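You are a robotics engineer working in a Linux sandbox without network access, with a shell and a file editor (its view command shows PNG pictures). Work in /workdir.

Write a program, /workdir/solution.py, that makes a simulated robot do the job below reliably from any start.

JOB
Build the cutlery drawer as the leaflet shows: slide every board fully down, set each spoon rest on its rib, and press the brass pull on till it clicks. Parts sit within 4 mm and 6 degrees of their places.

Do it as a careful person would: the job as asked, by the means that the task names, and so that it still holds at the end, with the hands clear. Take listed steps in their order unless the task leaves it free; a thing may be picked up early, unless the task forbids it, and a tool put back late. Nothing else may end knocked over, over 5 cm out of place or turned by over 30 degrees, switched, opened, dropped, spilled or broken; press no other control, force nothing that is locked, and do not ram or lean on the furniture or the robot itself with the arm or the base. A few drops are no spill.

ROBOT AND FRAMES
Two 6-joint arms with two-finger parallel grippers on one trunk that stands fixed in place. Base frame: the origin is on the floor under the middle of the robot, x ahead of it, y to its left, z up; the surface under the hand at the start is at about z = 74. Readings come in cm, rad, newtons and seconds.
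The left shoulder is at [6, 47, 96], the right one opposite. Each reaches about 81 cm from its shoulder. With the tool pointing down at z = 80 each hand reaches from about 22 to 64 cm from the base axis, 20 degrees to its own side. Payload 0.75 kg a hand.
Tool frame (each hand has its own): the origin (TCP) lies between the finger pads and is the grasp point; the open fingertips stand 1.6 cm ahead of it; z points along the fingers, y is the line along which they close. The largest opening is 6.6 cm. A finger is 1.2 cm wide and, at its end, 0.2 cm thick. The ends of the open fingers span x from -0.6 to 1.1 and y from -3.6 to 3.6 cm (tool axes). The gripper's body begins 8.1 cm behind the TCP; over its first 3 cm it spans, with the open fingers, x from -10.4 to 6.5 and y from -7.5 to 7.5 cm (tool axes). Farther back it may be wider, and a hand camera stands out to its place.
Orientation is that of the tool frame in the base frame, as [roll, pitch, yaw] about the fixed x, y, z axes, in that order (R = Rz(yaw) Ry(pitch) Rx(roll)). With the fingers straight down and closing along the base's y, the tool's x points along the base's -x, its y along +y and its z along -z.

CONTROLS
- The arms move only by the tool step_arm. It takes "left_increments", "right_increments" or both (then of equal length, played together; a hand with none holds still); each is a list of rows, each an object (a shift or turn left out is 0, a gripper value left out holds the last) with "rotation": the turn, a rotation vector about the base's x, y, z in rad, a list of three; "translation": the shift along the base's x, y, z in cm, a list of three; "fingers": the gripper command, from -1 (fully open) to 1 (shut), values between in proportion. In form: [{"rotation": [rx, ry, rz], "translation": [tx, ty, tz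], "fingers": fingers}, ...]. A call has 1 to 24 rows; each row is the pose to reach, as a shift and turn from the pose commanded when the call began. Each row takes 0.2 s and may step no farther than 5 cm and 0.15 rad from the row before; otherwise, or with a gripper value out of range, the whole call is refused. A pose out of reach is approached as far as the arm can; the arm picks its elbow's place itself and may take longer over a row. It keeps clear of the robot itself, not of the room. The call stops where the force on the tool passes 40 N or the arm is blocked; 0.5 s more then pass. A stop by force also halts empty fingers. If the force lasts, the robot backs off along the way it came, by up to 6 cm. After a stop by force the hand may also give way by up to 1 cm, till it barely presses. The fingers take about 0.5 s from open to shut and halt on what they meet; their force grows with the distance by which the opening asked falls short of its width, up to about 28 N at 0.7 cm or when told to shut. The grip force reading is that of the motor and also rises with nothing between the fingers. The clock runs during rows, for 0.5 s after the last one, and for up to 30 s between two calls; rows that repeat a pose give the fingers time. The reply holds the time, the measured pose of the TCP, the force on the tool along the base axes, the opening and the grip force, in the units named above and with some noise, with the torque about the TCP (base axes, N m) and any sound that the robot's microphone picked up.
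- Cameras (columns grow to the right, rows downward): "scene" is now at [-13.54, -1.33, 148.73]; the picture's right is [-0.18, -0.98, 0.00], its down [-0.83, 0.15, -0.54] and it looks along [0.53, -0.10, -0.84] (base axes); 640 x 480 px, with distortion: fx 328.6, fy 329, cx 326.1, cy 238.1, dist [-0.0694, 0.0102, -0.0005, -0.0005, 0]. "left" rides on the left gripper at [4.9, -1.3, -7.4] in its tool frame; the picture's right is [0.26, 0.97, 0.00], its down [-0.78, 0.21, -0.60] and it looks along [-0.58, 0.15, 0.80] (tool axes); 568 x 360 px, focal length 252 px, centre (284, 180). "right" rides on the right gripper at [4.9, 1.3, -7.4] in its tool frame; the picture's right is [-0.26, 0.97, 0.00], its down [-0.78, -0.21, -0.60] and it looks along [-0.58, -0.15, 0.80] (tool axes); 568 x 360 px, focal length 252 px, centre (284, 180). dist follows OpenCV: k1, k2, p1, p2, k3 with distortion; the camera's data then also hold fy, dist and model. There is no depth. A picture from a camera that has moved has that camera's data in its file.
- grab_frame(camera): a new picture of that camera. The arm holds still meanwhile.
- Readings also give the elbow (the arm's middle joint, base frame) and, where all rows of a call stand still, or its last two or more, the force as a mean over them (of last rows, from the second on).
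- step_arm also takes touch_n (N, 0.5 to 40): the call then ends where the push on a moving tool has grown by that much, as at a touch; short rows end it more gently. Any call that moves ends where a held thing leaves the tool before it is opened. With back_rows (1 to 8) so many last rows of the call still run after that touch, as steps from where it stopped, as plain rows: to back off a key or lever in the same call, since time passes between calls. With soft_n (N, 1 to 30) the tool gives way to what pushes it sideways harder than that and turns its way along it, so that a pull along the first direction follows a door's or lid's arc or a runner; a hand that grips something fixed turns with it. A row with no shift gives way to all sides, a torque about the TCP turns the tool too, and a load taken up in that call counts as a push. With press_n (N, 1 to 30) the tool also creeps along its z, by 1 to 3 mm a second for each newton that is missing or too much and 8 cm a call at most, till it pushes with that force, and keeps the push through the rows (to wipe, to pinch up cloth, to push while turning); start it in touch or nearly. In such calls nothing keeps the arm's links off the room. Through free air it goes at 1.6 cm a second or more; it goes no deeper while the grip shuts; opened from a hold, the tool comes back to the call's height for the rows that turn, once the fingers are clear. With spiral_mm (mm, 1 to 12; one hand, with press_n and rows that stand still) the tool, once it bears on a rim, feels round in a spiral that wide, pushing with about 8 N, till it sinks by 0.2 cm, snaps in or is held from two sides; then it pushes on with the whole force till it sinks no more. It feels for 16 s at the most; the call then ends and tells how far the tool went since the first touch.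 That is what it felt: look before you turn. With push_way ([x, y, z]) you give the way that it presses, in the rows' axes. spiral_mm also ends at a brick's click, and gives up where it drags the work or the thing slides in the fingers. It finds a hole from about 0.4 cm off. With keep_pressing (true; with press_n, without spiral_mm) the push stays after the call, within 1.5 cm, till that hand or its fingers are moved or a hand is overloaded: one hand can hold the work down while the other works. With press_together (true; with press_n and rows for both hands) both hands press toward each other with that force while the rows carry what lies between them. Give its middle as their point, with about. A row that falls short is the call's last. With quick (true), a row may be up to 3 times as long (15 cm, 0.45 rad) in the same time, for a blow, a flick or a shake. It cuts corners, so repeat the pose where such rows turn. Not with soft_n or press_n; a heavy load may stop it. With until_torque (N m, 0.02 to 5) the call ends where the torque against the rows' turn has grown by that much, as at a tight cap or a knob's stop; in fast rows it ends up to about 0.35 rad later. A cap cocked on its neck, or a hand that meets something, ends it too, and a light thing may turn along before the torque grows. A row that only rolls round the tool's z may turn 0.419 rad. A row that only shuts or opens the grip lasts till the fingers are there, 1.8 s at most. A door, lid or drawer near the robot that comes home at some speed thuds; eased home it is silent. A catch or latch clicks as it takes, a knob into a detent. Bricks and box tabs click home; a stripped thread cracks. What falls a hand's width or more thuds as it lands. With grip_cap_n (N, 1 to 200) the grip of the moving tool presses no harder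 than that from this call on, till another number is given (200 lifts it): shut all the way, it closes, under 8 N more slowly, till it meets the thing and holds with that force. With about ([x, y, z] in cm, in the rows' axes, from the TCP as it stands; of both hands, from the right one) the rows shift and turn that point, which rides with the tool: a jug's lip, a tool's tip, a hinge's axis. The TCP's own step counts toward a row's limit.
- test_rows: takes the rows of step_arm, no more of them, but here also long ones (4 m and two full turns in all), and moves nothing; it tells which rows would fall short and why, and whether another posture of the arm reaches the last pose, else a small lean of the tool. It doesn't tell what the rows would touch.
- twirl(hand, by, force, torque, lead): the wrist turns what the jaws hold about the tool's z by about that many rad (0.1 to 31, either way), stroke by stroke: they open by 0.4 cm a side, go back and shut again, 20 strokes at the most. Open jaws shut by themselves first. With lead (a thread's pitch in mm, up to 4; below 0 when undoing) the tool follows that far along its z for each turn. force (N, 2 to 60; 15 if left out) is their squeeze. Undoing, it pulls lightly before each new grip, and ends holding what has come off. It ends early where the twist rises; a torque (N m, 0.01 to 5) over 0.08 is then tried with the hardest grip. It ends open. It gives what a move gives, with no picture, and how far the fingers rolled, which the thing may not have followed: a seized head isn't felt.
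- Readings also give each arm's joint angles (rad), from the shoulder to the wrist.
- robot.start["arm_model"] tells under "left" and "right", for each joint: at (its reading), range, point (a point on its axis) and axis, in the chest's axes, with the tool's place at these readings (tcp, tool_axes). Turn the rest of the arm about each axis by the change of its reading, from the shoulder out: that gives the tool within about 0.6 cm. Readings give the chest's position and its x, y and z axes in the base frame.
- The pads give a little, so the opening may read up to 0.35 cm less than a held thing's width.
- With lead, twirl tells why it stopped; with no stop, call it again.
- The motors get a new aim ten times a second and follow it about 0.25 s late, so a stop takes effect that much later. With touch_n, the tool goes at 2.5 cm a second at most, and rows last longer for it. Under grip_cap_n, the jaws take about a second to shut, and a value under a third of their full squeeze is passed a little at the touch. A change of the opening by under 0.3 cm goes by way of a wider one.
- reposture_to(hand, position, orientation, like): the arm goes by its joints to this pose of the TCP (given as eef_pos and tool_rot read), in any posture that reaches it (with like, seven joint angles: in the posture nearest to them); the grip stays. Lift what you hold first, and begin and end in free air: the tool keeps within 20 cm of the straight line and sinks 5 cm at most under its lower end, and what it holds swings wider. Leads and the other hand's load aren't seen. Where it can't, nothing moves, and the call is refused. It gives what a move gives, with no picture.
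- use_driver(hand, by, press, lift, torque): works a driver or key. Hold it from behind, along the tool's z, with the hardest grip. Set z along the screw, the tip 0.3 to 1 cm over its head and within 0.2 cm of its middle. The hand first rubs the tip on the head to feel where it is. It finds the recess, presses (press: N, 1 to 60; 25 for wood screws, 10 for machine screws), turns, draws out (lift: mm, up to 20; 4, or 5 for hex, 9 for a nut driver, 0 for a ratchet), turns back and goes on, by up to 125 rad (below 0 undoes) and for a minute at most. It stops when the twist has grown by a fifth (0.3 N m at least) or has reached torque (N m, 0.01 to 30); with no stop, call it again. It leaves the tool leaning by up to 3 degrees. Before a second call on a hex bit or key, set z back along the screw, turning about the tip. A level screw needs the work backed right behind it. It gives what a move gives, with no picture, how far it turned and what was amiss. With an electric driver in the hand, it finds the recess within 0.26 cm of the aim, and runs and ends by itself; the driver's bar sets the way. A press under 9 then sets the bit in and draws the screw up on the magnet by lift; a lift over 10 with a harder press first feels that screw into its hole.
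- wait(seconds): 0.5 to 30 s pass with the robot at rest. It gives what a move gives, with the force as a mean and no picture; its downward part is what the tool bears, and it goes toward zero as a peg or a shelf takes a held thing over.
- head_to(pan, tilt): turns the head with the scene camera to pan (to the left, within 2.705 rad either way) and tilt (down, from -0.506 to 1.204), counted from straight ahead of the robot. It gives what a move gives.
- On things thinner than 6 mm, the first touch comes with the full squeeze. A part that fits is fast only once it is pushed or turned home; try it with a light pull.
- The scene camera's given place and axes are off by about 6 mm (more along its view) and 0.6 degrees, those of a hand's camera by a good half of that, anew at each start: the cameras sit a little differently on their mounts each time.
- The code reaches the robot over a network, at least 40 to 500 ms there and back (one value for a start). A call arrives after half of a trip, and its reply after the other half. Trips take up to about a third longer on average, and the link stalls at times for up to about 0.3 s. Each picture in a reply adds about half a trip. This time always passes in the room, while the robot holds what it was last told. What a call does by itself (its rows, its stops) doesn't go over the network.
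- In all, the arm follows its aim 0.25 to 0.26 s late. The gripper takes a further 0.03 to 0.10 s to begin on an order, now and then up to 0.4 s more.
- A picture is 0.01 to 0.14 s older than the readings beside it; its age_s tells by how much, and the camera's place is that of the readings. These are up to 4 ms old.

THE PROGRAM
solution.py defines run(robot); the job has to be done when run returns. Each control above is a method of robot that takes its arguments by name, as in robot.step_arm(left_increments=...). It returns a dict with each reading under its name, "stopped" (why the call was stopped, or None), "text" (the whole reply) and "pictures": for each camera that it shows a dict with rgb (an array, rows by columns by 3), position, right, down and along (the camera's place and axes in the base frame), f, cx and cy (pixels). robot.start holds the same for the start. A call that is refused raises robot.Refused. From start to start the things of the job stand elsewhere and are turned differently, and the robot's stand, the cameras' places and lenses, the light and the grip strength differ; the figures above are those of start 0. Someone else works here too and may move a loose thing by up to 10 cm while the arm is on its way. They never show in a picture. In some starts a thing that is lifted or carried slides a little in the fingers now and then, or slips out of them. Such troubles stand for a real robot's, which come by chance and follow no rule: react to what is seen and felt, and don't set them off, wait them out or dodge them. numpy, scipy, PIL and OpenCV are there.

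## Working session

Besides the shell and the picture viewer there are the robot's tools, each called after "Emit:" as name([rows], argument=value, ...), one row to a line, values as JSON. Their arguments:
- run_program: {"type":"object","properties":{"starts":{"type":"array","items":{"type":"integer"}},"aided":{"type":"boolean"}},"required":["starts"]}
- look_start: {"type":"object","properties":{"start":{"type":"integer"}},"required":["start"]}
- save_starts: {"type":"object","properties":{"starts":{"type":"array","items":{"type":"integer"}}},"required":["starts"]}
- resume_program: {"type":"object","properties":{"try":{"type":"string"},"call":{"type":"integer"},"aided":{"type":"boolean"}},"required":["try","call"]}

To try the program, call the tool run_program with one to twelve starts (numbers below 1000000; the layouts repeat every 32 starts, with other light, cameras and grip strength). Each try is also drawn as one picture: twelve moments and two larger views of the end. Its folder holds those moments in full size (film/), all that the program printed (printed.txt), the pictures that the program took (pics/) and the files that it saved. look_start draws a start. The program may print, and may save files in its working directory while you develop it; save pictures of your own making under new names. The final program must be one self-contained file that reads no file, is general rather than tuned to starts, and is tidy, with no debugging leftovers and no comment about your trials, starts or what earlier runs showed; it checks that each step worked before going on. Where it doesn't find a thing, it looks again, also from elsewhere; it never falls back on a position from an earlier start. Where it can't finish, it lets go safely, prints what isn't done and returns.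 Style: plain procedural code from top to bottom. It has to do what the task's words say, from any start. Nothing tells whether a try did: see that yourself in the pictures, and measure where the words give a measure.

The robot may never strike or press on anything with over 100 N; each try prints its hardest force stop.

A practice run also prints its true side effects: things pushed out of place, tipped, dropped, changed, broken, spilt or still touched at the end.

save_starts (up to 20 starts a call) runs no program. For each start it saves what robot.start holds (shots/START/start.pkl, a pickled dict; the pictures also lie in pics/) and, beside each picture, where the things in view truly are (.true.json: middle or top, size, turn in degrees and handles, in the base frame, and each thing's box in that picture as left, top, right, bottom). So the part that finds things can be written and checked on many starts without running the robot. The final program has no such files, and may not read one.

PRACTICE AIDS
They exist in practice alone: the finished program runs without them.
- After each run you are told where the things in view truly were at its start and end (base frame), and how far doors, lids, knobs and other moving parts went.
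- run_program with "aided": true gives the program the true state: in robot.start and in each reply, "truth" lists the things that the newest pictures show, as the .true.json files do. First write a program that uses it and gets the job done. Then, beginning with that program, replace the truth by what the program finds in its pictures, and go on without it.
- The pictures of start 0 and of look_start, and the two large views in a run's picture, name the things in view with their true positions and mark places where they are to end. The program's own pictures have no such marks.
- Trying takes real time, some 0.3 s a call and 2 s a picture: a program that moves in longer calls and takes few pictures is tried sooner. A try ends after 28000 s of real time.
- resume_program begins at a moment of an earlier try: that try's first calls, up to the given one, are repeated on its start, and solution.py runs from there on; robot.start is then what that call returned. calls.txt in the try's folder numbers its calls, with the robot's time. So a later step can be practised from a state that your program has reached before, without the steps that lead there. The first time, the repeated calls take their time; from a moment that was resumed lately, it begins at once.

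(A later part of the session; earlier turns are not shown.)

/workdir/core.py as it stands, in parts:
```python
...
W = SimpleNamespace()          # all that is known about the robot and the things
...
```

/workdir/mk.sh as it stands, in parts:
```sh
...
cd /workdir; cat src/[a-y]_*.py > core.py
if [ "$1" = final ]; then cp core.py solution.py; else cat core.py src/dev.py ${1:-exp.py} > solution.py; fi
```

Emit:
run_program(starts=[0,1,4,7,12,15], aided=true)

```text
start 0: the program crashed; ended at 200 s after 70 calls; force stops 0; side effects: none; picture: runs/035_start0/film.png
truly, at the start (base frame, cm): drawer shell middle [37.2, -4.5, 77.5], turned 90.0 degrees; grooved end board middle [39.5, 36.5, 77.6], turned -90.0 degrees; grooved end board middle [39.5, 32.5, 77.6], turned -90.0 degrees; long divider middle [39.5, 28.5, 77.0], turned 0.0 degrees; long divider middle [39.5, 24.7, 77.0], turned 0.0 degrees; long divider middle [39.5, 20.9, 77.0], turned 0.0 degrees; cross divider middle [42.5, -30.0, 77.0], turned -90.0 degrees; cross divider middle [42.5, -33.8, 77.0], turned -90.0 degrees; spoon rest middle [51.9, -57.3, 75.3], turned -171.0 degrees; spoon rest middle [67.3, -43.2, 75.3], turned 27.0 degrees; spoon rest middle [62.1, -29.1, 75.3], turned 55.0 degrees; spoon rest middle [27.3, -26.3, 75.3], turned 30.0 degrees; drawer front middle [42.5, -38.5, 78.8], turned -90.0 degrees; edge pull middle [31.3, -48.7, 74.8], turned -25.0 degrees
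truly, at the end (base frame, cm): drawer shell middle [37.2, -4.5, 77.5], turned 90.0 degrees; grooved end board middle [39.5, 36.5, 77.6], turned -90.0 degrees; grooved end board middle [39.5, 32.5, 77.6], turned -90.0 degrees; long divider middle [39.5, 28.5, 77.0], turned 0.0 degrees; long divider middle [39.5, 24.7, 77.0], turned 0.0 degrees; long divider middle [39.5, 20.9, 77.0], turned 0.0 degrees; cross divider middle [42.5, -30.0, 77.0], turned -90.0 degrees; cross divider middle [42.5, -33.8, 77.0], turned -90.0 degrees; spoon rest middle [51.9, -57.3, 75.3], turned -171.0 degrees; spoon rest middle [67.3, -43.2, 75.3], turned 27.0 degrees; spoon rest middle [62.1, -29.1, 75.3], turned 55.0 degrees; spoon rest middle [27.3, -26.3, 75.3], turned 30.0 degrees; drawer front middle [57.1, -57.1, 75.8], turned 12.0 degrees; edge pull middle [31.3, -48.7, 74.8], turned -25.0 degrees
 est [ 42.  -38.8  78.8] up [ 0. -0.  1.] sure True True true None
[139] way_aside front -> SimpleNamespace cpu 2.6
[154]   shut 1.44 grip [-3.   0.   7.2] skew 0
[156]   taken True 1.46 [-0.7 0.0 -0.6 0.0 -0.2 -0.0] 0.30755921038660994
[156] pick  -> True cpu 0.5
[175] empty right -> None cpu 0.0
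[181]   find scene front 0.67/0.01 True [ 61. -54.] 183,-156,-5,102°
[189]   find right front 1.04/0.08 True [ 61. -57.] 180,-180,1,102°
[200]   find right front 1.04/0.12 True [ 60. -57.] 180,-181,2,101°
[200] inspect front -> True cpu 7.2
[200] find_again front -> True cpu 10.1
[200] FRONT dropped face -1 est [ 56.5 -57.7  75.9] up [-0.   -0.95  0.33] sure True True true None
[200] CRASH Traceback (most recent call last):
  File "solution.py", line 2707, in run
    take_stock(); front_state(f'dropped face {face}'); save(f'd{trial}')
                                                       ~~~~^^^^^^^^^^^^^
  File "solution.py", line 2604, in save
    pickle.dump(dump(),open(f'ck_{tag}.pkl','wb')); P('CHECKPOINT',tag,'call',W.calls)
                                                                              ^^^^^^^
AttributeError: 'types.SimpleNamespace' object has no attribute 'calls'

Traceback (most recent call last):
  File "solution.py", line 2707, in run
    take_stock(); front_state(f'dropped face {face}'); save(f'd{trial}')
                                                       ~~~~^^^^^^^^^^^^^
  File "solution.py", line 2604, in save
    pickle.dump(dump(),open(f'ck_{tag}.pkl','wb')); P('CHECKPOINT',tag,'call',W.calls)
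                                                                              ^^^^^^^
AttributeError: 'types.SimpleNamespace' object has no attribute 'calls'

During handling of the above exception, another exception occurred:

Traceback (most recent call last):
  File "solution.py", line 2717, in run
    except Exception: P('CRASH',traceback.format_exc()); save('crash')
                                                         ~~~~^^^^^^^^^
  File "solution.py", line 2604, in save
    pickle.dump(dump(),open(f'ck_{tag}.pkl','wb')); P('CHECKPOINT',tag,'call',W.calls)
                                                                              ^^^^^^^
AttributeError: 'types.SimpleNamespace' object has no attribute 'calls'

start 1: the program crashed; ended at 215 s after 74 calls; force stops 0; side effects: none; picture: runs/035_start1/film.png
truly, at the start (base frame, cm): drawer shell middle [40.8, 1.0, 77.5], turned 92.0 degrees; grooved end board middle [39.5, 36.5, 77.6], turned -90.0 degrees; grooved end board middle [39.5, 32.5, 77.6], turned -90.0 degrees; long divider middle [39.5, 28.5, 77.0], turned 0.0 degrees; long divider middle [39.5, 24.7, 77.0], turned 0.0 degrees; long divider middle [39.5, 20.9, 77.0], turned 0.0 degrees; cross divider middle [42.5, -30.0, 77.0], turned -90.0 degrees; cross divider middle [42.5, -33.8, 77.0], turned -90.0 degrees; spoon rest middle [63.7, -34.6, 75.3], turned 120.0 degrees; spoon rest middle [57.9, -48.1, 75.3], turned 152.0 degrees; spoon rest middle [23.0, -39.0, 75.3], turned -40.0 degrees; spoon rest middle [39.0, -48.1, 75.3], turned -171.0 degrees; drawer front middle [42.5, -38.5, 78.8], turned -90.0 degrees; edge pull middle [51.3, -21.2, 74.8], turned -1.0 degrees; drawer leaflet middle [73.7, -7.1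, 87.3], turned -94.0 degrees
truly, at the end (base frame, cm): drawer shell middle [40.8, 1.0, 77.5], turned 92.0 degrees; grooved end board middle [39.5, 36.5, 77.6], turned -90.0 degrees; grooved end board middle [39.5, 32.5, 77.6], turned -90.0 degrees; long divider middle [39.5, 28.5, 77.0], turned 0.0 degrees; long divider middle [39.5, 24.7, 77.0], turned 0.0 degrees; long divider middle [39.5, 20.9, 77.0], turned 0.0 degrees; cross divider middle [42.5, -30.0, 77.0], turned -90.0 degrees; cross divider middle [42.5, -33.8, 77.0], turned -90.0 degrees; spoon rest middle [63.7, -34.6, 75.3], turned 120.0 degrees; spoon rest middle [57.9, -48.1, 75.3], turned 152.0 degrees; spoon rest middle [23.0, -39.0, 75.3], turned -40.0 degrees; spoon rest middle [39.0, -48.1, 75.3], turned -171.0 degrees; drawer front middle [33.8, -60.2, 75.1], turned -87.0 degrees; edge pull middle [51.3, -21.2, 74.8], turned -1.0 degrees
 True cpu 3.6
[146] FRONT start est [ 43.  -38.2  78.7] up [-0.  0.  1.] sure True True true None
[146] way_aside front -> SimpleNamespace cpu 2.8
[164]   shut 1.44 grip [3.  0.  7.2] skew 0
[167]   taken True 1.44 [1.2 0.3 -0.2 0.1 0.3 0.2] 0.6776100419192308
[167] pick  -> True cpu 0.5
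[183] empty right -> None cpu 0.0
[200]   find scene front 0.40/0.03 False [ 35. -57.] 
[200]   find scene front 0.93/0.01 True [ 33. -55.] -90,-162,8,3°
[215]   find right front 0.99/0.12 True [ 34. -56.] -84,-170,1,4°
[215] inspect front -> True cpu 4.1
[215] find_again front -> True cpu 11.7
[215] FRONT dropped face 1 est [ 34.4 -59.9  75.1] up [0.01 1.   0.01] sure True True true None
[215] CRASH Traceback (most recent call last):
  File "solution.py", line 2707, in run
    take_stock(); front_state(f'dropped face {face}'); save(f'd{trial}')
                                                       ~~~~^^^^^^^^^^^^^
  File "solution.py", line 2604, in save
    pickle.dump(dump(),open(f'ck_{tag}.pkl','wb')); P('CHECKPOINT',tag,'call',W.calls)
                                                                              ^^^^^^^
AttributeError: 'types.SimpleNamespace' object has no attribute 'calls'

Traceback (most recent call last):
  File "solution.py", line 2707, in run
    take_stock(); front_state(f'dropped face {face}'); save(f'd{trial}')
                                                       ~~~~^^^^^^^^^^^^^
  File "solution.py", line 2604, in save
    pickle.dump(dump(),open(f'ck_{tag}.pkl','wb')); P('CHECKPOINT',tag,'call',W.calls)
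                                                                              ^^^^^^^
AttributeError: 'types.SimpleNamespace' object has no attribute 'calls'

During handling of the above exception, another exception occurred:

Traceback (most recent call last):
  File "solution.py", line 2717, in run
    except Exception: P('CRASH',traceback.format_exc()); save('crash')
                                                         ~~~~^^^^^^^^^
  File "solution.py", line 2604, in save
    pickle.dump(dump(),open(f'ck_{tag}.pkl','wb')); P('CHECKPOINT',tag,'call',W.calls)
                                                                              ^^^^^^^
AttributeError: 'types.SimpleNamespace' object has no attribute 'calls'

start 4: the program crashed; ended at 234 s after 74 calls; force stops 0; side effects: none; picture: runs/035_start4/film.png
truly, at the start (base frame, cm): drawer shell middle [44.8, -2.1, 77.5], turned -94.0 degrees; grooved end board middle [39.5, 36.5, 77.6], turned -90.0 degrees; grooved end board middle [39.5, 32.5, 77.6], turned -90.0 degrees; long divider middle [39.5, 28.5, 77.0], turned 0.0 degrees; long divider middle [39.5, 24.7, 77.0], turned 0.0 degrees; long divider middle [39.5, 20.9, 77.0], turned 0.0 degrees; cross divider middle [42.5, -30.0, 77.0], turned -90.0 degrees; cross divider middle [42.5, -33.8, 77.0], turned -90.0 degrees; spoon rest middle [35.2, -45.6, 75.3], turned -64.0 degrees; spoon rest middle [64.6, -37.0, 75.3], turned 83.0 degrees; spoon rest middle [34.7, -58.6, 75.3], turned 130.0 degrees; spoon rest middle [52.7, -49.6, 75.3], turned -45.0 degrees; drawer front middle [42.5, -38.5, 78.8], turned -90.0 degrees; edge pull middle [24.2, -21.4, 74.8], turned -129.0 degrees; drawer leaflet middle [73.8, -3.6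, 87.3], turned -99.0 degrees
truly, at the end (base frame, cm): drawer shell middle [44.8, -2.1, 77.5], turned -94.0 degrees; grooved end board middle [39.5, 36.5, 77.6], turned -90.0 degrees; grooved end board middle [39.5, 32.5, 77.6], turned -90.0 degrees; long divider middle [39.5, 28.5, 77.0], turned 0.0 degrees; long divider middle [39.5, 24.7, 77.0], turned 0.0 degrees; long divider middle [39.5, 20.9, 77.0], turned 0.0 degrees; cross divider middle [42.5, -30.0, 77.0], turned -90.0 degrees; cross divider middle [42.5, -33.8, 77.0], turned -90.0 degrees; spoon rest middle [35.2, -45.6, 75.3], turned -64.0 degrees; spoon rest middle [64.6, -37.0, 75.3], turned 83.0 degrees; spoon rest middle [34.7, -58.6, 75.3], turned 130.0 degrees; spoon rest middle [52.7, -49.6, 75.3], turned -45.0 degrees; drawer front middle [57.7, -60.6, 75.1], turned -91.0 degrees; edge pull middle [24.2, -21.4, 74.8], turned -129.0 degrees
e True True true None
[154] way_aside front -> SimpleNamespace cpu 2.1
[173]   shut 1.45 grip [3.  0.  7.2] skew 0
[175]   taken True 1.45 [1.6 0.5 0.5 0.8 0.5 0.1] 0.5367626308817395
[175] pick  -> True cpu 0.8
[198] empty right -> None cpu 0.0
[207]   find scene front 0.44/0.03 False [ 57. -57.] 
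[207]   find scene front 0.87/0.02 True [ 57. -56.] 148,-175,8,179°
[225]   find right front 0.90/0.08 True [ 58. -56.] 150,-175,8,179°
[234]   find right front 0.96/0.12 True [ 57. -56.] 149,-175,6,179°
[234] inspect front -> True cpu 8.0
[234] find_again front -> True cpu 17.6
[234] FRONT dropped face -1 est [ 57.3 -60.5  75. ] up [-0.01 -1.    0.01] sure True True true None
[234] CRASH Traceback (most recent call last):
  File "solution.py", line 2707, in run
    take_stock(); front_state(f'dropped face {face}'); save(f'd{trial}')
                                                       ~~~~^^^^^^^^^^^^^
  File "solution.py", line 2604, in save
    pickle.dump(dump(),open(f'ck_{tag}.pkl','wb')); P('CHECKPOINT',tag,'call',W.calls)
                                                                              ^^^^^^^
AttributeError: 'types.SimpleNamespace' object has no attribute 'calls'

Traceback (most recent call last):
  File "solution.py", line 2707, in run
    take_stock(); front_state(f'dropped face {face}'); save(f'd{trial}')
                                                       ~~~~^^^^^^^^^^^^^
  File "solution.py", line 2604, in save
    pickle.dump(dump(),open(f'ck_{tag}.pkl','wb')); P('CHECKPOINT',tag,'call',W.calls)
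                                                                              ^^^^^^^
AttributeError: 'types.SimpleNamespace' object has no attribute 'calls'

During handling of the above exception, another exception occurred:

Traceback (most recent call last):
  File "solution.py", line 2717, in run
    except Exception: P('CRASH',traceback.format_exc()); save('crash')
                                                         ~~~~^^^^^^^^^
  File "solution.py", line 2604, in save
    pickle.dump(dump(),open(f'ck_{tag}.pkl','wb')); P('CHECKPOINT',tag,'call',W.calls)
                                                                              ^^^^^^^
AttributeError: 'types.SimpleNamespace' object has no attribute 'calls'

start 7: the program crashed; ended at 189 s after 69 calls; force stops 0; side effects: none; picture: runs/035_start7/film.png
truly, at the start (base frame, cm): drawer shell middle [34.8, -0.8, 77.5], turned -100.0 degrees; grooved end board middle [39.5, 36.5, 77.6], turned -90.0 degrees; grooved end board middle [39.5, 32.5, 77.6], turned -90.0 degrees; long divider middle [39.5, 28.5, 77.0], turned 0.0 degrees; long divider middle [39.5, 24.7, 77.0], turned 0.0 degrees; long divider middle [39.5, 20.9, 77.0], turned 0.0 degrees; cross divider middle [42.5, -30.0, 77.0], turned -90.0 degrees; cross divider middle [42.5, -33.8, 77.0], turned -90.0 degrees; spoon rest middle [35.1, -56.5, 75.3], turned -173.0 degrees; spoon rest middle [55.3, -47.6, 75.3], turned -76.0 degrees; spoon rest middle [29.9, -49.9, 75.3], turned -121.0 degrees; spoon rest middle [48.2, -47.6, 75.3], turned 18.0 degrees; drawer front middle [42.5, -38.5, 78.8], turned -90.0 degrees; edge pull middle [29.2, -24.7, 74.8], turned -26.0 degrees; drawer leaflet middle [76.0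, -2.7, 87.3], turned -88.0 degrees
truly, at the end (base frame, cm): drawer shell middle [34.8, -0.8, 77.5], turned -100.0 degrees; grooved end board middle [39.5, 36.5, 77.6], turned -90.0 degrees; grooved end board middle [39.5, 32.5, 77.6], turned -90.0 degrees; long divider middle [39.5, 28.5, 77.0], turned 0.0 degrees; long divider middle [39.5, 24.7, 77.0], turned 0.0 degrees; long divider middle [39.5, 20.9, 77.0], turned 0.0 degrees; cross divider middle [42.5, -30.0, 77.0], turned -90.0 degrees; cross divider middle [42.5, -33.8, 77.0], turned -90.0 degrees; spoon rest middle [35.1, -56.5, 75.3], turned -173.0 degrees; spoon rest middle [55.3, -47.6, 75.3], turned -76.0 degrees; spoon rest middle [29.9, -49.9, 75.3], turned -121.0 degrees; spoon rest middle [48.2, -47.6, 75.3], turned 18.0 degrees; drawer front middle [54.3, -58.3, 75.1], turned -68.0 degrees; edge pull middle [29.2, -24.7, 74.8], turned -26.0 degrees
cpu 3.9
[131] FRONT start est [ 42.6 -38.3  78.7] up [0.   0.01 1.  ] sure True True true None
[131] way_aside front -> SimpleNamespace cpu 2.2
[148]   shut 1.48 grip [0.  0.  7.2] skew 0
[151]   taken True 1.48 [0.5 0.5 0.5 0.9 0.3 -0.1] 0.6088649887547627
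[151] pick  -> True cpu 0.8
[167] empty right -> None cpu 0.0
[177]   find scene front 0.45/0.03 False [ 54. -55.] 
[177]   find scene front 0.92/0.01 True [ 53. -55.] 106,-158,-1,22°
[189]   find right front 0.99/0.12 True [ 53. -55.] 105,-157,1,22°
[189] inspect front -> True cpu 3.6
[189] find_again front -> True cpu 11.1
[189] FRONT dropped face 1 est [ 54.6 -58.4  75.1] up [0.01 1.   0.01] sure True True true None
[189] CRASH Traceback (most recent call last):
  File "solution.py", line 2707, in run
    take_stock(); front_state(f'dropped face {face}'); save(f'd{trial}')
                                                       ~~~~^^^^^^^^^^^^^
  File "solution.py", line 2604, in save
    pickle.dump(dump(),open(f'ck_{tag}.pkl','wb')); P('CHECKPOINT',tag,'call',W.calls)
                                                                              ^^^^^^^
AttributeError: 'types.SimpleNamespace' object has no attribute 'calls'

Traceback (most recent call last):
  File "solution.py", line 2707, in run
    take_stock(); front_state(f'dropped face {face}'); save(f'd{trial}')
                                                       ~~~~^^^^^^^^^^^^^
  File "solution.py", line 2604, in save
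    pickle.dump(dump(),open(f'ck_{tag}.pkl','wb')); P('CHECKPOINT',tag,'call',W.calls)
                                                                              ^^^^^^^
AttributeError: 'types.SimpleNamespace' object has no attribute 'calls'

During handling of the above exception, another exception occurred:

Traceback (most recent call last):
  File "solution.py", line 2717, in run
    except Exception: P('CRASH',traceback.format_exc()); save('crash')
                                                         ~~~~^^^^^^^^^
  File "solution.py", line 2604, in save
    pickle.dump(dump(),open(f'ck_{tag}.pkl','wb')); P('CHECKPOINT',tag,'call',W.calls)
                                                                              ^^^^^^^
AttributeError: 'types.SimpleNamespace' object has no attribute 'calls'

start 12: the program crashed; ended at 240 s after 83 calls; force stops 0; side effects: none; picture: runs/035_start12/film.png
truly, at the start (base frame, cm): drawer shell middle [45.7, -9.8, 77.5], turned -84.0 degrees; grooved end board middle [39.5, 36.5, 77.6], turned -90.0 degrees; grooved end board middle [39.5, 32.5, 77.6], turned -90.0 degrees; long divider middle [39.5, 28.5, 77.0], turned 0.0 degrees; long divider middle [39.5, 24.7, 77.0], turned 0.0 degrees; long divider middle [39.5, 20.9, 77.0], turned 0.0 degrees; cross divider middle [42.5, -30.0, 77.0], turned -90.0 degrees; cross divider middle [42.5, -33.8, 77.0], turned -90.0 degrees; spoon rest middle [30.6, -48.0, 75.3], turned 2.0 degrees; spoon rest middle [56.7, -45.6, 75.3], turned -20.0 degrees; spoon rest middle [29.9, -39.0, 75.3], turned 62.0 degrees; spoon rest middle [68.2, -30.1, 75.3], turned -164.0 degrees; drawer front middle [35.6, -54.6, 78.2], turned -87.0 degrees; edge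 pull middle [27.1, -18.2, 74.8], turned -111.0 degrees; drawer leaflet middle [73.8, 7.7, 87.3], turned -92.0 degrees
truly, at the end (base frame, cm): drawer shell middle [45.7, -9.8, 77.5], turned -84.0 degrees; grooved end board middle [39.5, 36.5, 77.6], turned -90.0 degrees; grooved end board middle [39.5, 32.5, 77.6], turned -90.0 degrees; long divider middle [39.5, 28.5, 77.0], turned 0.0 degrees; long divider middle [39.5, 24.7, 77.0], turned 0.0 degrees; long divider middle [39.5, 20.9, 77.0], turned 0.0 degrees; cross divider middle [42.5, -30.0, 77.0], turned -90.0 degrees; cross divider middle [42.5, -33.8, 77.0], turned -90.0 degrees; spoon rest middle [30.6, -48.0, 75.3], turned 2.0 degrees; spoon rest middle [56.7, -45.6, 75.3], turned -20.0 degrees; spoon rest middle [29.9, -39.0, 75.3], turned 62.0 degrees; spoon rest middle [68.2, -30.1, 75.3], turned -164.0 degrees; drawer front middle [39.1, -62.8, 75.1], turned -87.0 degrees; edge pull middle [27.1, -18.2, 74.8], turned -111.0 degrees
rt est [ 35.8 -54.7  78.2] up [0.01 0.01 1.  ] sure True True true None
[171] way_aside front -> SimpleNamespace cpu 3.1
[192]   shut 1.48 grip [-3.   0.   7.2] skew 0
[194]   taken True 1.48 [-1.0 0.2 -1.5 -0.3 0.1 -0.0] 0.6287431362558913
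[194] pick  -> True cpu 0.7
[216] empty right -> None cpu 0.0
[225]   find scene front 0.90/0.02 True [ 38. -58.] 28,-33,18,180°
[233]   find right front 0.90/0.07 True [ 39. -59.] 31,-42,4,-180°
[240]   find right front 0.93/0.12 True [ 39. -59.] 34,-39,13,-180°
[240] inspect front -> True cpu 7.1
[240] find_again front -> True cpu 9.8
[240] FRONT dropped face -1 est [ 39.2 -63.   75. ] up [-0.   -1.   -0.02] sure True True true None
[240] CRASH Traceback (most recent call last):
  File "solution.py", line 2707, in run
    take_stock(); front_state(f'dropped face {face}'); save(f'd{trial}')
                                                       ~~~~^^^^^^^^^^^^^
  File "solution.py", line 2604, in save
    pickle.dump(dump(),open(f'ck_{tag}.pkl','wb')); P('CHECKPOINT',tag,'call',W.calls)
                                                                              ^^^^^^^
AttributeError: 'types.SimpleNamespace' object has no attribute 'calls'

Traceback (most recent call last):
  File "solution.py", line 2707, in run
    take_stock(); front_state(f'dropped face {face}'); save(f'd{trial}')
                                                       ~~~~^^^^^^^^^^^^^
  File "solution.py", line 2604, in save
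    pickle.dump(dump(),open(f'ck_{tag}.pkl','wb')); P('CHECKPOINT',tag,'call',W.calls)
                                                                              ^^^^^^^
AttributeError: 'types.SimpleNamespace' object has no attribute 'calls'

During handling of the above exception, another exception occurred:

Traceback (most recent call last):
  File "solution.py", line 2717, in run
    except Exception: P('CRASH',traceback.format_exc()); save('crash')
                                                         ~~~~^^^^^^^^^
  File "solution.py", line 2604, in save
    pickle.dump(dump(),open(f'ck_{tag}.pkl','wb')); P('CHECKPOINT',tag,'call',W.calls)
                                                                              ^^^^^^^
AttributeError: 'types.SimpleNamespace' object has no attribute 'calls'

start 15: the program crashed; ended at 228 s after 79 calls; force stops 0; side effects: none; picture: runs/035_start15/film.png
truly, at the start (base frame, cm): drawer shell middle [42.5, 4.5, 77.5], turned -2.0 degrees; grooved end board middle [39.5, 36.5, 77.6], turned -90.0 degrees; grooved end board middle [39.5, 32.5, 77.6], turned -90.0 degrees; long divider middle [39.5, 28.5, 77.0], turned 0.0 degrees; long divider middle [39.5, 24.7, 77.0], turned 0.0 degrees; long divider middle [39.5, 20.9, 77.0], turned 0.0 degrees; cross divider middle [42.5, -30.0, 77.0], turned -90.0 degrees; cross divider middle [42.5, -33.8, 77.0], turned -90.0 degrees; spoon rest middle [41.9, -19.9, 75.3], turned -121.0 degrees; spoon rest middle [29.3, -54.2, 75.3], turned 119.0 degrees; spoon rest middle [54.9, -17.3, 75.3], turned -158.0 degrees; spoon rest middle [40.8, -13.6, 75.3], turned -9.0 degrees; drawer front middle [53.1, -49.0, 78.2], turned 102.0 degrees; edge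 pull middle [26.9, -13.2, 74.8], turned 158.0 degrees
truly, at the end (base frame, cm): drawer shell middle [42.5, 4.5, 77.5], turned -2.0 degrees; grooved end board middle [39.5, 36.5, 77.6], turned -90.0 degrees; grooved end board middle [39.5, 32.5, 77.6], turned -90.0 degrees; long divider middle [39.5, 28.5, 77.0], turned 0.0 degrees; long divider middle [39.5, 24.7, 77.0], turned 0.0 degrees; long divider middle [39.5, 20.9, 77.0], turned 0.0 degrees; cross divider middle [42.5, -30.0, 77.0], turned -90.0 degrees; cross divider middle [42.5, -33.8, 77.0], turned -90.0 degrees; spoon rest middle [41.9, -19.9, 75.3], turned -121.0 degrees; spoon rest middle [29.3, -54.2, 75.3], turned 119.0 degrees; spoon rest middle [54.9, -17.3, 75.3], turned -158.0 degrees; spoon rest middle [40.8, -13.6, 75.3], turned -9.0 degrees; drawer front middle [53.1, -49.9, 75.1], turned 110.0 degrees; edge pull middle [26.9, -13.2, 74.8], turned 158.0 degrees
2 True [ 43. -19.] 7,4,-0,1°
[177] inspect spoon rest -> True cpu 1.8
[177] FRONT start est [ 54.  -48.4  78.1] up [0. 0. 1.] sure True True true None
[177] way_aside front -> SimpleNamespace cpu 5.3
[197]   shut 1.43 grip [3.  0.  7.2] skew 0
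[199]   taken True 1.43 [1.1 0.0 -0.4 -0.4 0.6 0.0] 0.6325794921176445
[199] pick  -> True cpu 0.4
[214] empty right -> None cpu 0.0
[218]   find scene front 0.94/0.05 True [ 56. -53.] 32,-46,2,10°
[228]   find right front 1.02/0.12 True [ 55. -53.] 24,-46,7,8°
[228] inspect front -> True cpu 3.7
[228] find_again front -> True cpu 5.7
[228] FRONT dropped face 1 est [ 54.  -49.3  75. ] up [-0.01  1.    0.  ] sure True True true None
[228] CRASH Traceback (most recent call last):
  File "solution.py", line 2707, in run
    take_stock(); front_state(f'dropped face {face}'); save(f'd{trial}')
                                                       ~~~~^^^^^^^^^^^^^
  File "solution.py", line 2604, in save
    pickle.dump(dump(),open(f'ck_{tag}.pkl','wb')); P('CHECKPOINT',tag,'call',W.calls)
                                                                              ^^^^^^^
AttributeError: 'types.SimpleNamespace' object has no attribute 'calls'

Traceback (most recent call last):
  File "solution.py", line 2707, in run
    take_stock(); front_state(f'dropped face {face}'); save(f'd{trial}')
                                                       ~~~~^^^^^^^^^^^^^
  File "solution.py", line 2604, in save
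    pickle.dump(dump(),open(f'ck_{tag}.pkl','wb')); P('CHECKPOINT',tag,'call',W.calls)
                                                                              ^^^^^^^
AttributeError: 'types.SimpleNamespace' object has no attribute 'calls'

During handling of the above exception, another exception occurred:

Traceback (most recent call last):
  File "solution.py", line 2717, in run
    except Exception: P('CRASH',traceback.format_exc()); save('crash')
                                                         ~~~~^^^^^^^^^
  File "solution.py", line 2604, in save
    pickle.dump(dump(),open(f'ck_{tag}.pkl','wb')); P('CHECKPOINT',tag,'call',W.calls)
                                                                              ^^^^^^^
AttributeError: 'types.SimpleNamespace' object has no attribute 'calls'
```

```bash
cd /workdir && sed -i 's#cat core.py src/dev.py ${1:-exp.py}#cat core.py src/dev.py exp.py $1#' mk.sh && ./mk.sh exp_front.py && python -c "import solution" && tail -5 solution.py | cut -c1-100 && grep -c "W.calls=0" solution.py
```

```text
                set_aside(way); front_state('set'); take_stock(); front_state('stock')
            ok=F in W.things and place(F)[2,2]>0.97
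            P('RESULT',face,ok,'real',int(time.time()-W.t0))
            if not ok or time.time()-W.t0>900: break
    except Exception: P('CRASH',traceback.format_exc()); save('crash')
2
```

Emit:
run_program(starts=[0,1,4,7,12,15], aided=true)

```text
start 0: the program ran to its end; ended at 449 s after 182 calls; force stops 0; side effects: none; picture: runs/036_start0/film.png
truly, at the start (base frame, cm): drawer shell middle [37.2, -4.5, 77.5], turned 90.0 degrees; grooved end board middle [39.5, 36.5, 77.6], turned -90.0 degrees; grooved end board middle [39.5, 32.5, 77.6], turned -90.0 degrees; long divider middle [39.5, 28.5, 77.0], turned 0.0 degrees; long divider middle [39.5, 24.7, 77.0], turned 0.0 degrees; long divider middle [39.5, 20.9, 77.0], turned 0.0 degrees; cross divider middle [42.5, -30.0, 77.0], turned -90.0 degrees; cross divider middle [42.5, -33.8, 77.0], turned -90.0 degrees; spoon rest middle [51.9, -57.3, 75.3], turned -171.0 degrees; spoon rest middle [67.3, -43.2, 75.3], turned 27.0 degrees; spoon rest middle [62.1, -29.1, 75.3], turned 55.0 degrees; spoon rest middle [27.3, -26.3, 75.3], turned 30.0 degrees; drawer front middle [42.5, -38.5, 78.8], turned -90.0 degrees; edge pull middle [31.3, -48.7, 74.8], turned -25.0 degrees
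truly, at the end (base frame, cm): drawer shell middle [37.2, -4.5, 77.5], turned 90.0 degrees; grooved end board middle [39.5, 36.5, 77.6], turned -90.0 degrees; grooved end board middle [39.5, 32.5, 77.6], turned -90.0 degrees; long divider middle [39.5, 28.5, 77.0], turned 0.0 degrees; long divider middle [39.5, 24.7, 77.0], turned 0.0 degrees; long divider middle [39.5, 20.9, 77.0], turned 0.0 degrees; cross divider middle [42.5, -30.0, 77.0], turned -90.0 degrees; cross divider middle [42.5, -33.8, 77.0], turned -90.0 degrees; spoon rest middle [52.5, -58.0, 75.3], turned -169.0 degrees; spoon rest middle [67.3, -43.2, 75.3], turned 27.0 degrees; spoon rest middle [62.1, -29.1, 75.3], turned 55.0 degrees; spoon rest middle [27.3, -26.3, 75.3], turned 30.0 degrees; drawer front middle [35.6, -59.4, 75.1], turned -110.0 degrees; edge pull middle [31.3, -48.7, 74.8], turned -25.0 degrees

start 1: the program ran to its end; ended at 361 s after 146 calls; force stops 0; side effects: none; picture: runs/036_start1/film.png
truly, at the start (base frame, cm): drawer shell middle [40.8, 1.0, 77.5], turned 92.0 degrees; grooved end board middle [39.5, 36.5, 77.6], turned -90.0 degrees; grooved end board middle [39.5, 32.5, 77.6], turned -90.0 degrees; long divider middle [39.5, 28.5, 77.0], turned 0.0 degrees; long divider middle [39.5, 24.7, 77.0], turned 0.0 degrees; long divider middle [39.5, 20.9, 77.0], turned 0.0 degrees; cross divider middle [42.5, -30.0, 77.0], turned -90.0 degrees; cross divider middle [42.5, -33.8, 77.0], turned -90.0 degrees; spoon rest middle [63.7, -34.6, 75.3], turned 120.0 degrees; spoon rest middle [57.9, -48.1, 75.3], turned 152.0 degrees; spoon rest middle [23.0, -39.0, 75.3], turned -40.0 degrees; spoon rest middle [39.0, -48.1, 75.3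], turned -171.0 degrees; drawer front middle [42.5, -38.5, 78.8], turned -90.0 degrees; edge pull middle [51.3, -21.2, 74.8], turned -1.0 degrees; drawer leaflet middle [73.7, -7.1, 87.3], turned -94.0 degrees
truly, at the end (base frame, cm): drawer shell middle [40.8, 1.0, 77.5], turned 92.0 degrees; grooved end board middle [39.5, 36.5, 77.6], turned -90.0 degrees; grooved end board middle [39.5, 32.5, 77.6], turned -90.0 degrees; long divider middle [39.5, 28.5, 77.0], turned 0.0 degrees; long divider middle [39.5, 24.7, 77.0], turned 0.0 degrees; long divider middle [39.5, 20.9, 77.0], turned 0.0 degrees; cross divider middle [42.5, -30.0, 77.0], turned -90.0 degrees; cross divider middle [42.5, -33.8, 77.0], turned -90.0 degrees; spoon rest middle [63.7, -34.6, 75.3], turned 120.0 degrees; spoon rest middle [59.5, -44.6, 75.3], turned -147.0 degrees; spoon rest middle [23.0, -39.0, 75.3], turned -40.0 degrees; spoon rest middle [39.0, -48.1, 75.3], turned -171.0 degrees; drawer front middle [58.5, -54.2, 75.1], turned -118.0 degrees; edge pull middle [51.3, -21.2, 74.8], turned -1.0 degrees

start 4: the program ran to its end; ended at 476 s after 186 calls; force stops 0; side effects: none; picture: runs/036_start4/film.png
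truly, at the start (base frame, cm): drawer shell middle [44.8, -2.1, 77.5], turned -94.0 degrees; grooved end board middle [39.5, 36.5, 77.6], turned -90.0 degrees; grooved end board middle [39.5, 32.5, 77.6], turned -90.0 degrees; long divider middle [39.5, 28.5, 77.0], turned 0.0 degrees; long divider middle [39.5, 24.7, 77.0], turned 0.0 degrees; long divider middle [39.5, 20.9, 77.0], turned 0.0 degrees; cross divider middle [42.5, -30.0, 77.0], turned -90.0 degrees; cross divider middle [42.5, -33.8, 77.0], turned -90.0 degrees; spoon rest middle [35.2, -45.6, 75.3], turned -64.0 degrees; spoon rest middle [64.6, -37.0, 75.3], turned 83.0 degrees; spoon rest middle [34.7, -58.6, 75.3], turned 130.0 degrees; spoon rest middle [52.7, -49.6, 75.3], turned -45.0 degrees; drawer front middle [42.5, -38.5, 78.8], turned -90.0 degrees; edge pull middle [24.2, -21.4, 74.8], turned -129.0 degrees; drawer leaflet middle [73.8, -3.6, 87.3], turned -99.0 degrees
truly, at the end (base frame, cm): drawer shell middle [44.8, -2.1, 77.5], turned -94.0 degrees; grooved end board middle [39.5, 36.5, 77.6], turned -90.0 degrees; grooved end board middle [39.5, 32.5, 77.6], turned -90.0 degrees; long divider middle [39.5, 28.5, 77.0], turned 0.0 degrees; long divider middle [39.5, 24.7, 77.0], turned 0.0 degrees; long divider middle [39.5, 20.9, 77.0], turned 0.0 degrees; cross divider middle [42.5, -30.0, 77.0], turned -90.0 degrees; cross divider middle [42.5, -33.8, 77.0], turned -90.0 degrees; spoon rest middle [35.2, -45.6, 75.3], turned -64.0 degrees; spoon rest middle [64.6, -37.0, 75.3], turned 83.0 degrees; spoon rest middle [34.7, -58.6, 75.3], turned 130.0 degrees; spoon rest middle [52.7, -49.6, 75.3], turned -45.0 degrees; drawer front middle [58.1, -60.7, 75.1], turned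 -76.0 degrees; edge pull middle [24.2, -21.4, 74.8], turned -129.0 degrees

start 7: the program ran to its end; ended at 360 s after 152 calls; force stops 0; side effects: none; picture: runs/036_start7/film.png
truly, at the start (base frame, cm): drawer shell middle [34.8, -0.8, 77.5], turned -100.0 degrees; grooved end board middle [39.5, 36.5, 77.6], turned -90.0 degrees; grooved end board middle [39.5, 32.5, 77.6], turned -90.0 degrees; long divider middle [39.5, 28.5, 77.0], turned 0.0 degrees; long divider middle [39.5, 24.7, 77.0], turned 0.0 degrees; long divider middle [39.5, 20.9, 77.0], turned 0.0 degrees; cross divider middle [42.5, -30.0, 77.0], turned -90.0 degrees; cross divider middle [42.5, -33.8, 77.0], turned -90.0 degrees; spoon rest middle [35.1, -56.5, 75.3], turned -173.0 degrees; spoon rest middle [55.3, -47.6, 75.3], turned -76.0 degrees; spoon rest middle [29.9, -49.9, 75.3], turned -121.0 degrees; spoon rest middle [48.2, -47.6, 75.3], turned 18.0 degrees; drawer front middle [42.5, -38.5, 78.8], turned -90.0 degrees; edge pull middle [29.2, -24.7, 74.8], turned -26.0 degrees; drawer leaflet middle [76.0, -2.7, 87.3], turned -88.0 degrees
truly, at the end (base frame, cm): drawer shell middle [34.8, -0.8, 77.5], turned -100.0 degrees; grooved end board middle [39.5, 36.5, 77.6], turned -90.0 degrees; grooved end board middle [39.5, 32.5, 77.6], turned -90.0 degrees; long divider middle [39.5, 28.5, 77.0], turned 0.0 degrees; long divider middle [39.5, 24.7, 77.0], turned 0.0 degrees; long divider middle [39.5, 20.9, 77.0], turned 0.0 degrees; cross divider middle [42.5, -30.0, 77.0], turned -90.0 degrees; cross divider middle [42.5, -33.8, 77.0], turned -90.0 degrees; spoon rest middle [35.1, -56.5, 75.3], turned -173.0 degrees; spoon rest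 middle [55.3, -47.6, 75.3], turned -76.0 degrees; spoon rest middle [29.9, -49.9, 75.3], turned -121.0 degrees; spoon rest middle [48.2, -47.6, 75.3], turned 18.0 degrees; drawer front middle [57.0, -58.0, 75.1], turned -72.0 degrees; edge pull middle [29.2, -24.7, 74.8], turned -26.0 degrees

start 12: the program ran to its end; ended at 483 s after 196 calls; force stops 0; side effects: none; picture: runs/036_start12/film.png
truly, at the start (base frame, cm): drawer shell middle [45.7, -9.8, 77.5], turned -84.0 degrees; grooved end board middle [39.5, 36.5, 77.6], turned -90.0 degrees; grooved end board middle [39.5, 32.5, 77.6], turned -90.0 degrees; long divider middle [39.5, 28.5, 77.0], turned 0.0 degrees; long divider middle [39.5, 24.7, 77.0], turned 0.0 degrees; long divider middle [39.5, 20.9, 77.0], turned 0.0 degrees; cross divider middle [42.5, -30.0, 77.0], turned -90.0 degrees; cross divider middle [42.5, -33.8, 77.0], turned -90.0 degrees; spoon rest middle [30.6, -48.0, 75.3], turned 2.0 degrees; spoon rest middle [56.7, -45.6, 75.3], turned -20.0 degrees; spoon rest middle [29.9, -39.0, 75.3], turned 62.0 degrees; spoon rest middle [68.2, -30.1, 75.3], turned -164.0 degrees; drawer front middle [35.6, -54.6, 78.2], turned -87.0 degrees; edge pull middle [27.1, -18.2, 74.8], turned -111.0 degrees; drawer leaflet middle [73.8, 7.7, 87.3], turned -92.0 degrees
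truly, at the end (base frame, cm): drawer shell middle [45.7, -9.8, 77.5], turned -84.0 degrees; grooved end board middle [39.5, 36.5, 77.6], turned -90.0 degrees; grooved end board middle [39.5, 32.5, 77.6], turned -90.0 degrees; long divider middle [39.5, 28.5, 77.0], turned 0.0 degrees; long divider middle [39.5, 24.7, 77.0], turned 0.0 degrees; long divider middle [39.5, 20.9, 77.0], turned 0.0 degrees; cross divider middle [42.5, -30.0, 77.0], turned -90.0 degrees; cross divider middle [42.5, -33.8, 77.0], turned -90.0 degrees; spoon rest middle [30.6, -48.0, 75.3], turned 2.0 degrees; spoon rest middle [56.7, -45.6, 75.3], turned -20.0 degrees; spoon rest middle [29.9, -39.0, 75.3], turned 62.0 degrees; spoon rest middle [68.2, -30.1, 75.3], turned -164.0 degrees; drawer front middle [40.8, -62.1, 75.1], turned -84.0 degrees; edge pull middle [27.1, -18.2, 74.8], turned -111.0 degrees

start 15: the program ran to its end; ended at 335 s after 132 calls; force stops 0; side effects: none; picture: runs/036_start15/film.png
truly, at the start (base frame, cm): drawer shell middle [42.5, 4.5, 77.5], turned -2.0 degrees; grooved end board middle [39.5, 36.5, 77.6], turned -90.0 degrees; grooved end board middle [39.5, 32.5, 77.6], turned -90.0 degrees; long divider middle [39.5, 28.5, 77.0], turned 0.0 degrees; long divider middle [39.5, 24.7, 77.0], turned 0.0 degrees; long divider middle [39.5, 20.9, 77.0], turned 0.0 degrees; cross divider middle [42.5, -30.0, 77.0], turned -90.0 degrees; cross divider middle [42.5, -33.8, 77.0], turned -90.0 degrees; spoon rest middle [41.9, -19.9, 75.3], turned -121.0 degrees; spoon rest middle [29.3, -54.2, 75.3], turned 119.0 degrees; spoon rest middle [54.9, -17.3, 75.3], turned -158.0 degrees; spoon rest middle [40.8, -13.6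, 75.3], turned -9.0 degrees; drawer front middle [53.1, -49.0, 78.2], turned 102.0 degrees; edge pull middle [26.9, -13.2, 74.8], turned 158.0 degrees
truly, at the end (base frame, cm): drawer shell middle [42.5, 4.5, 77.5], turned -2.0 degrees; grooved end board middle [39.5, 36.5, 77.6], turned -90.0 degrees; grooved end board middle [39.5, 32.5, 77.6], turned -90.0 degrees; long divider middle [39.5, 28.5, 77.0], turned 0.0 degrees; long divider middle [39.5, 24.7, 77.0], turned 0.0 degrees; long divider middle [39.5, 20.9, 77.0], turned 0.0 degrees; cross divider middle [42.5, -30.0, 77.0], turned -90.0 degrees; cross divider middle [42.5, -33.8, 77.0], turned -90.0 degrees; spoon rest middle [41.9, -19.9, 75.3], turned -121.0 degrees; spoon rest middle [29.3, -54.2, 75.3], turned 119.0 degrees; spoon rest middle [54.9, -17.3, 75.3], turned -158.0 degrees; spoon rest middle [40.8, -13.6, 75.3], turned -9.0 degrees; drawer front middle [45.8, -59.0, 75.1], turned -66.0 degrees; edge pull middle [26.9, -13.2, 74.8], turned 158.0 degrees
```

```bash
cd /workdir; for s in 0 1 4 7 12 15; do echo == $s; awk '/FRONT dropped/{p=1} p' runs/036_start$s/log.txt | grep "FRONT [ds][re][ot][p ]\|shut\|taken\|pick\|set_down\|STOP\|SOUND\|NO \|RESULT\|CRASH" | sed 's/ cpu.*//; s/sure.*true//; s/  */ /g' | cut -c1-120 | head -17; done
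```

```text
== 0
[203] FRONT dropped face -1 est [ 50.4 -49.3 75.1] up [ 0. -1. 0.01] ([51.0, -48.9, 75.1], 90)
[226] shut 1.83 grip [-3. 0. 8.9] skew 38
[228] taken True 1.49 [3.8 0.2 -1.5 0.5 1.2 0.3] 0.6878247128640561
[228] pick -> True
[260] set_down -> True
[260] FRONT set est [ 45.3 -51.2 78.2] up [-0. -0. 1.] ([46.1, -50.8, 78.2], 0)
[268] RESULT -1 True real 262
[285] shut 1.49 grip [3. 0. 7.2] skew 0
[287] taken True 1.49 [0.2 0.2 -1.1 -0.3 0.6 -0.0] 0.6453432465049345
[287] pick -> True
[316] FRONT dropped face 1 est [ 36.3 -61. 75.1] up [0.01 1. 0.01] ([37.2, -60.6, 75.1], 90)
[333] shut 1.88 grip [11.2 2.1 4.6] skew 0
[336] STOP stopped in row 6 (right hand): the held thing left the tool; the commanded pose is now the measured one []
[338] taken False 0.0 [-3.7 -0.2 -3.5 -0.0 0.1 -0.1] 0.10197987792862213
[338] pick -> False
[342] FRONT set est [ 36.1 -61.3 80.2] up [-0.01 1. 0.02] ([36.0, -60.3, 75.1], 90)
[380] shut 1.85 grip [11.2 2.2 4.3] skew 0
== 1
[206] FRONT dropped face 1 est [ 56.4 -55.9 75.1] up [ 0. 1. -0.01] ([55.8, -56.3, 75.1], 90)
[225] shut 1.9 grip [-11.2 2.2 4.3] skew 0
[229] taken True 1.87 [3.6 0.3 -2.9 -0.2 -0.7 -2.0] 0.7225682000524701
[229] pick -> True
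[229] STOP stopped in row 8 (right hand): the held thing left the tool; the commanded pose is now the measured one []
[232] set_down -> False
[236] FRONT set est [ 56.5 -53.8 83.2] up [-0.11 0.97 0.21] ([56.9, -53.4, 75.1], 90)
[296] pick -> False
[296] FRONT set est [ 57.5 -53. 74.8] up [ 0.01 1. -0.08] ([57.2, -53.6, 75.1], 90)
[336] shut 1.86 grip [-11.2 2.1 4.6] skew 0
[338] taken True 1.86 [-4.4 -0.3 -3.6 -0.0 -0.4 -0.1] 0.3832507608250082
[338] pick -> True
[338] STOP stopped in row 4 (right hand): the held thing left the tool; the commanded pose is now the measured one []
[343] set_down -> False
[346] FRONT set est [ 58.4 -53.8 83.3] up [0.03 1. 0.01] ([58.5, -54.2, 75.1], 90)
[360] RESULT 1 False real 324
== 4
[240] FRONT dropped face -1 est [ 56.6 -59.9 74.9] up [ 0. -1. 0.02] ([57.0, -60.1, 75.1], 90)
[259] shut 1.63 grip [3. 0. 8.9] skew 32
[264] taken True 1.48 [0.1 -0.1 -1.3 -0.0 -0.3 0.0] 0.34514638369298367
[264] pick -> True
[290] set_down -> True
[290] FRONT set est [ 56.2 -54.7 78.2] up [-0. -0. 1.] ([56.5, -55.0, 78.2], 0)
[296] RESULT -1 True real 286
[311] shut 1.43 grip [0. 0. 7.2] skew 0
[313] taken True 1.43 [2.5 0.1 -0.5 0.3 1.3 0.8] 0.6145557633798076
[313] pick -> True
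[342] FRONT dropped face 1 est [ 51.8 -60.4 74.9] up [ 0. 1. -0.03] ([52.3, -60.6, 75.1], 90)
[358] shut 1.86 grip [-11.2 2.1 4.6] skew 0
[360] taken True 1.86 [1.9 -0.6 -2.6 -1.8 -1.6 -0.3] 0.6282114851476118
[360] pick -> True
[360] STOP stopped in row 7 (right hand): the held thing left the tool; the commanded pose is now the measured one []
[364] set_down -> False
[368] FRONT set est [ 56.8 -60.7 81.9] up [-0.03 0.96 0.27] ([56.3, -60.4, 75.1], 90)
== 7
[237] FRONT dropped face 1 est [ 54.7 -59. 75.1] up [0.01 1. 0.03] ([54.5, -58.8, 75.1], 90)
[254] pick -> False
[254] FRONT set est [ 54.7 -59. 75.2] up [0.01 1. 0.03] ([54.7, -58.8, 75.1], 90)
[291] shut 1.86 grip [-11.2 2.1 4.6] skew 0
[294] taken True 1.86 [-1.9 -0.5 -5.4 0.1 -1.1 0.2] 0.4305126260513288
[294] pick -> True
[294] STOP stopped in row 5 (right hand): the held thing left the tool; the commanded pose is now the measured one []
[296] set_down -> False
[300] FRONT set est [ 57.4 -61.5 82.6] up [-0.03 0.98 0.18] ([56.8, -59.1, 75.1], 90)
[334] shut 1.87 grip [-11.2 2.2 4.3] skew 0
[337] taken True 1.87 [1.1 0.3 -3.5 -0.8 0.0 -1.7] 0.6957676610936041
[337] pick -> True
[337] STOP stopped in row 4 (right hand): the held thing left the tool; the commanded pose is now the measured one []
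[339] set_down -> False
[343] FRONT set est [ 56.7 -59.6 82.3] up [-0.03 1. 0.04] ([57.0, -58.0, 75.1], 90)
[360] RESULT 1 False real 338
== 12
[270] FRONT dropped face -1 est [ 50.1 -61.9 75.1] up [-0. -1. -0.02] ([49.9, -61.7, 75.1], 90)
[288] shut 1.5 grip [3. 0. 8.9] skew 24
[291] taken True 1.47 [-0.4 0.6 -4.3 0.2 2.7 -0.2] 0.9182134783408975
[291] pick -> True
[310] set_down -> True
[310] FRONT set est [ 51.2 -55.4 78.2] up [0. 0.02 1. ] ([51.0, -55.2, 78.2], 0)
[314] RESULT -1 True real 275
[332] shut 1.47 grip [3. 0. 7.2] skew 0
[334] taken True 1.47 [-0.2 0.1 -0.9 -0.3 0.0 0.2] 0.5120090204527111
[334] pick -> True
[368] FRONT dropped face 1 est [ 40.5 -62.1 75. ] up [ 0. 1. -0.05] ([40.2, -62.0, 75.1], 90)
[394] pick -> False
[394] FRONT set est [ 40.5 -62.2 75. ] up [ 0. 1. -0.06] ([40.2, -62.1, 75.1], 90)
[421] shut 1.84 grip [-11.2 2.1 4.6] skew 0
[421] STOP stopped in row 9 (right hand): the held thing left the tool; the commanded pose is now the measured one []
[423] taken False 0.0 [2.2 0.0 -2.3 -0.0 0.3 -0.0] 0.06867223733991958
[423] pick -> False
== 15
[218] FRONT dropped face 1 est [ 40.4 -59.6 75.2] up [0.01 1. 0.02] ([39.5, -60.0, 75.1], 90)
[232] shut 1.85 grip [11.2 2.2 4.3] skew 0
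[234] taken True 1.86 [2.3 0.2 -2.8 0.5 -2.3 0.9] 0.9327863048111898
[234] pick -> True
[234] STOP stopped in row 9 (right hand): the held thing left the tool; the commanded pose is now the measured one []
[237] set_down -> False
[241] FRONT set est [ 39.8 -60.3 84.2] up [-0.31 0.93 0.19] ([31.4, -62.4, 75.1], 90)
[285] pick -> False
[285] FRONT set est [ 32.4 -62. 74.9] up [0.01 1. 0.03] ([31.4, -62.4, 75.1], 90)
[312] shut 1.86 grip [-11.2 2.2 4.3] skew 0
[315] taken True 1.87 [1.2 -0.0 -2.6 -0.8 -2.2 -1.1] 0.9313983592161277
[315] pick -> True
[315] STOP stopped in row 11 (right hand): the held thing left the tool; the commanded pose is now the measured one []
[319] set_down -> False
[323] FRONT set est [ 48.3 -57.6 91.3] up [-0.21 0.9 0.37] ([45.8, -59.0, 75.1], 90)
[335] RESULT 1 False real 325
```

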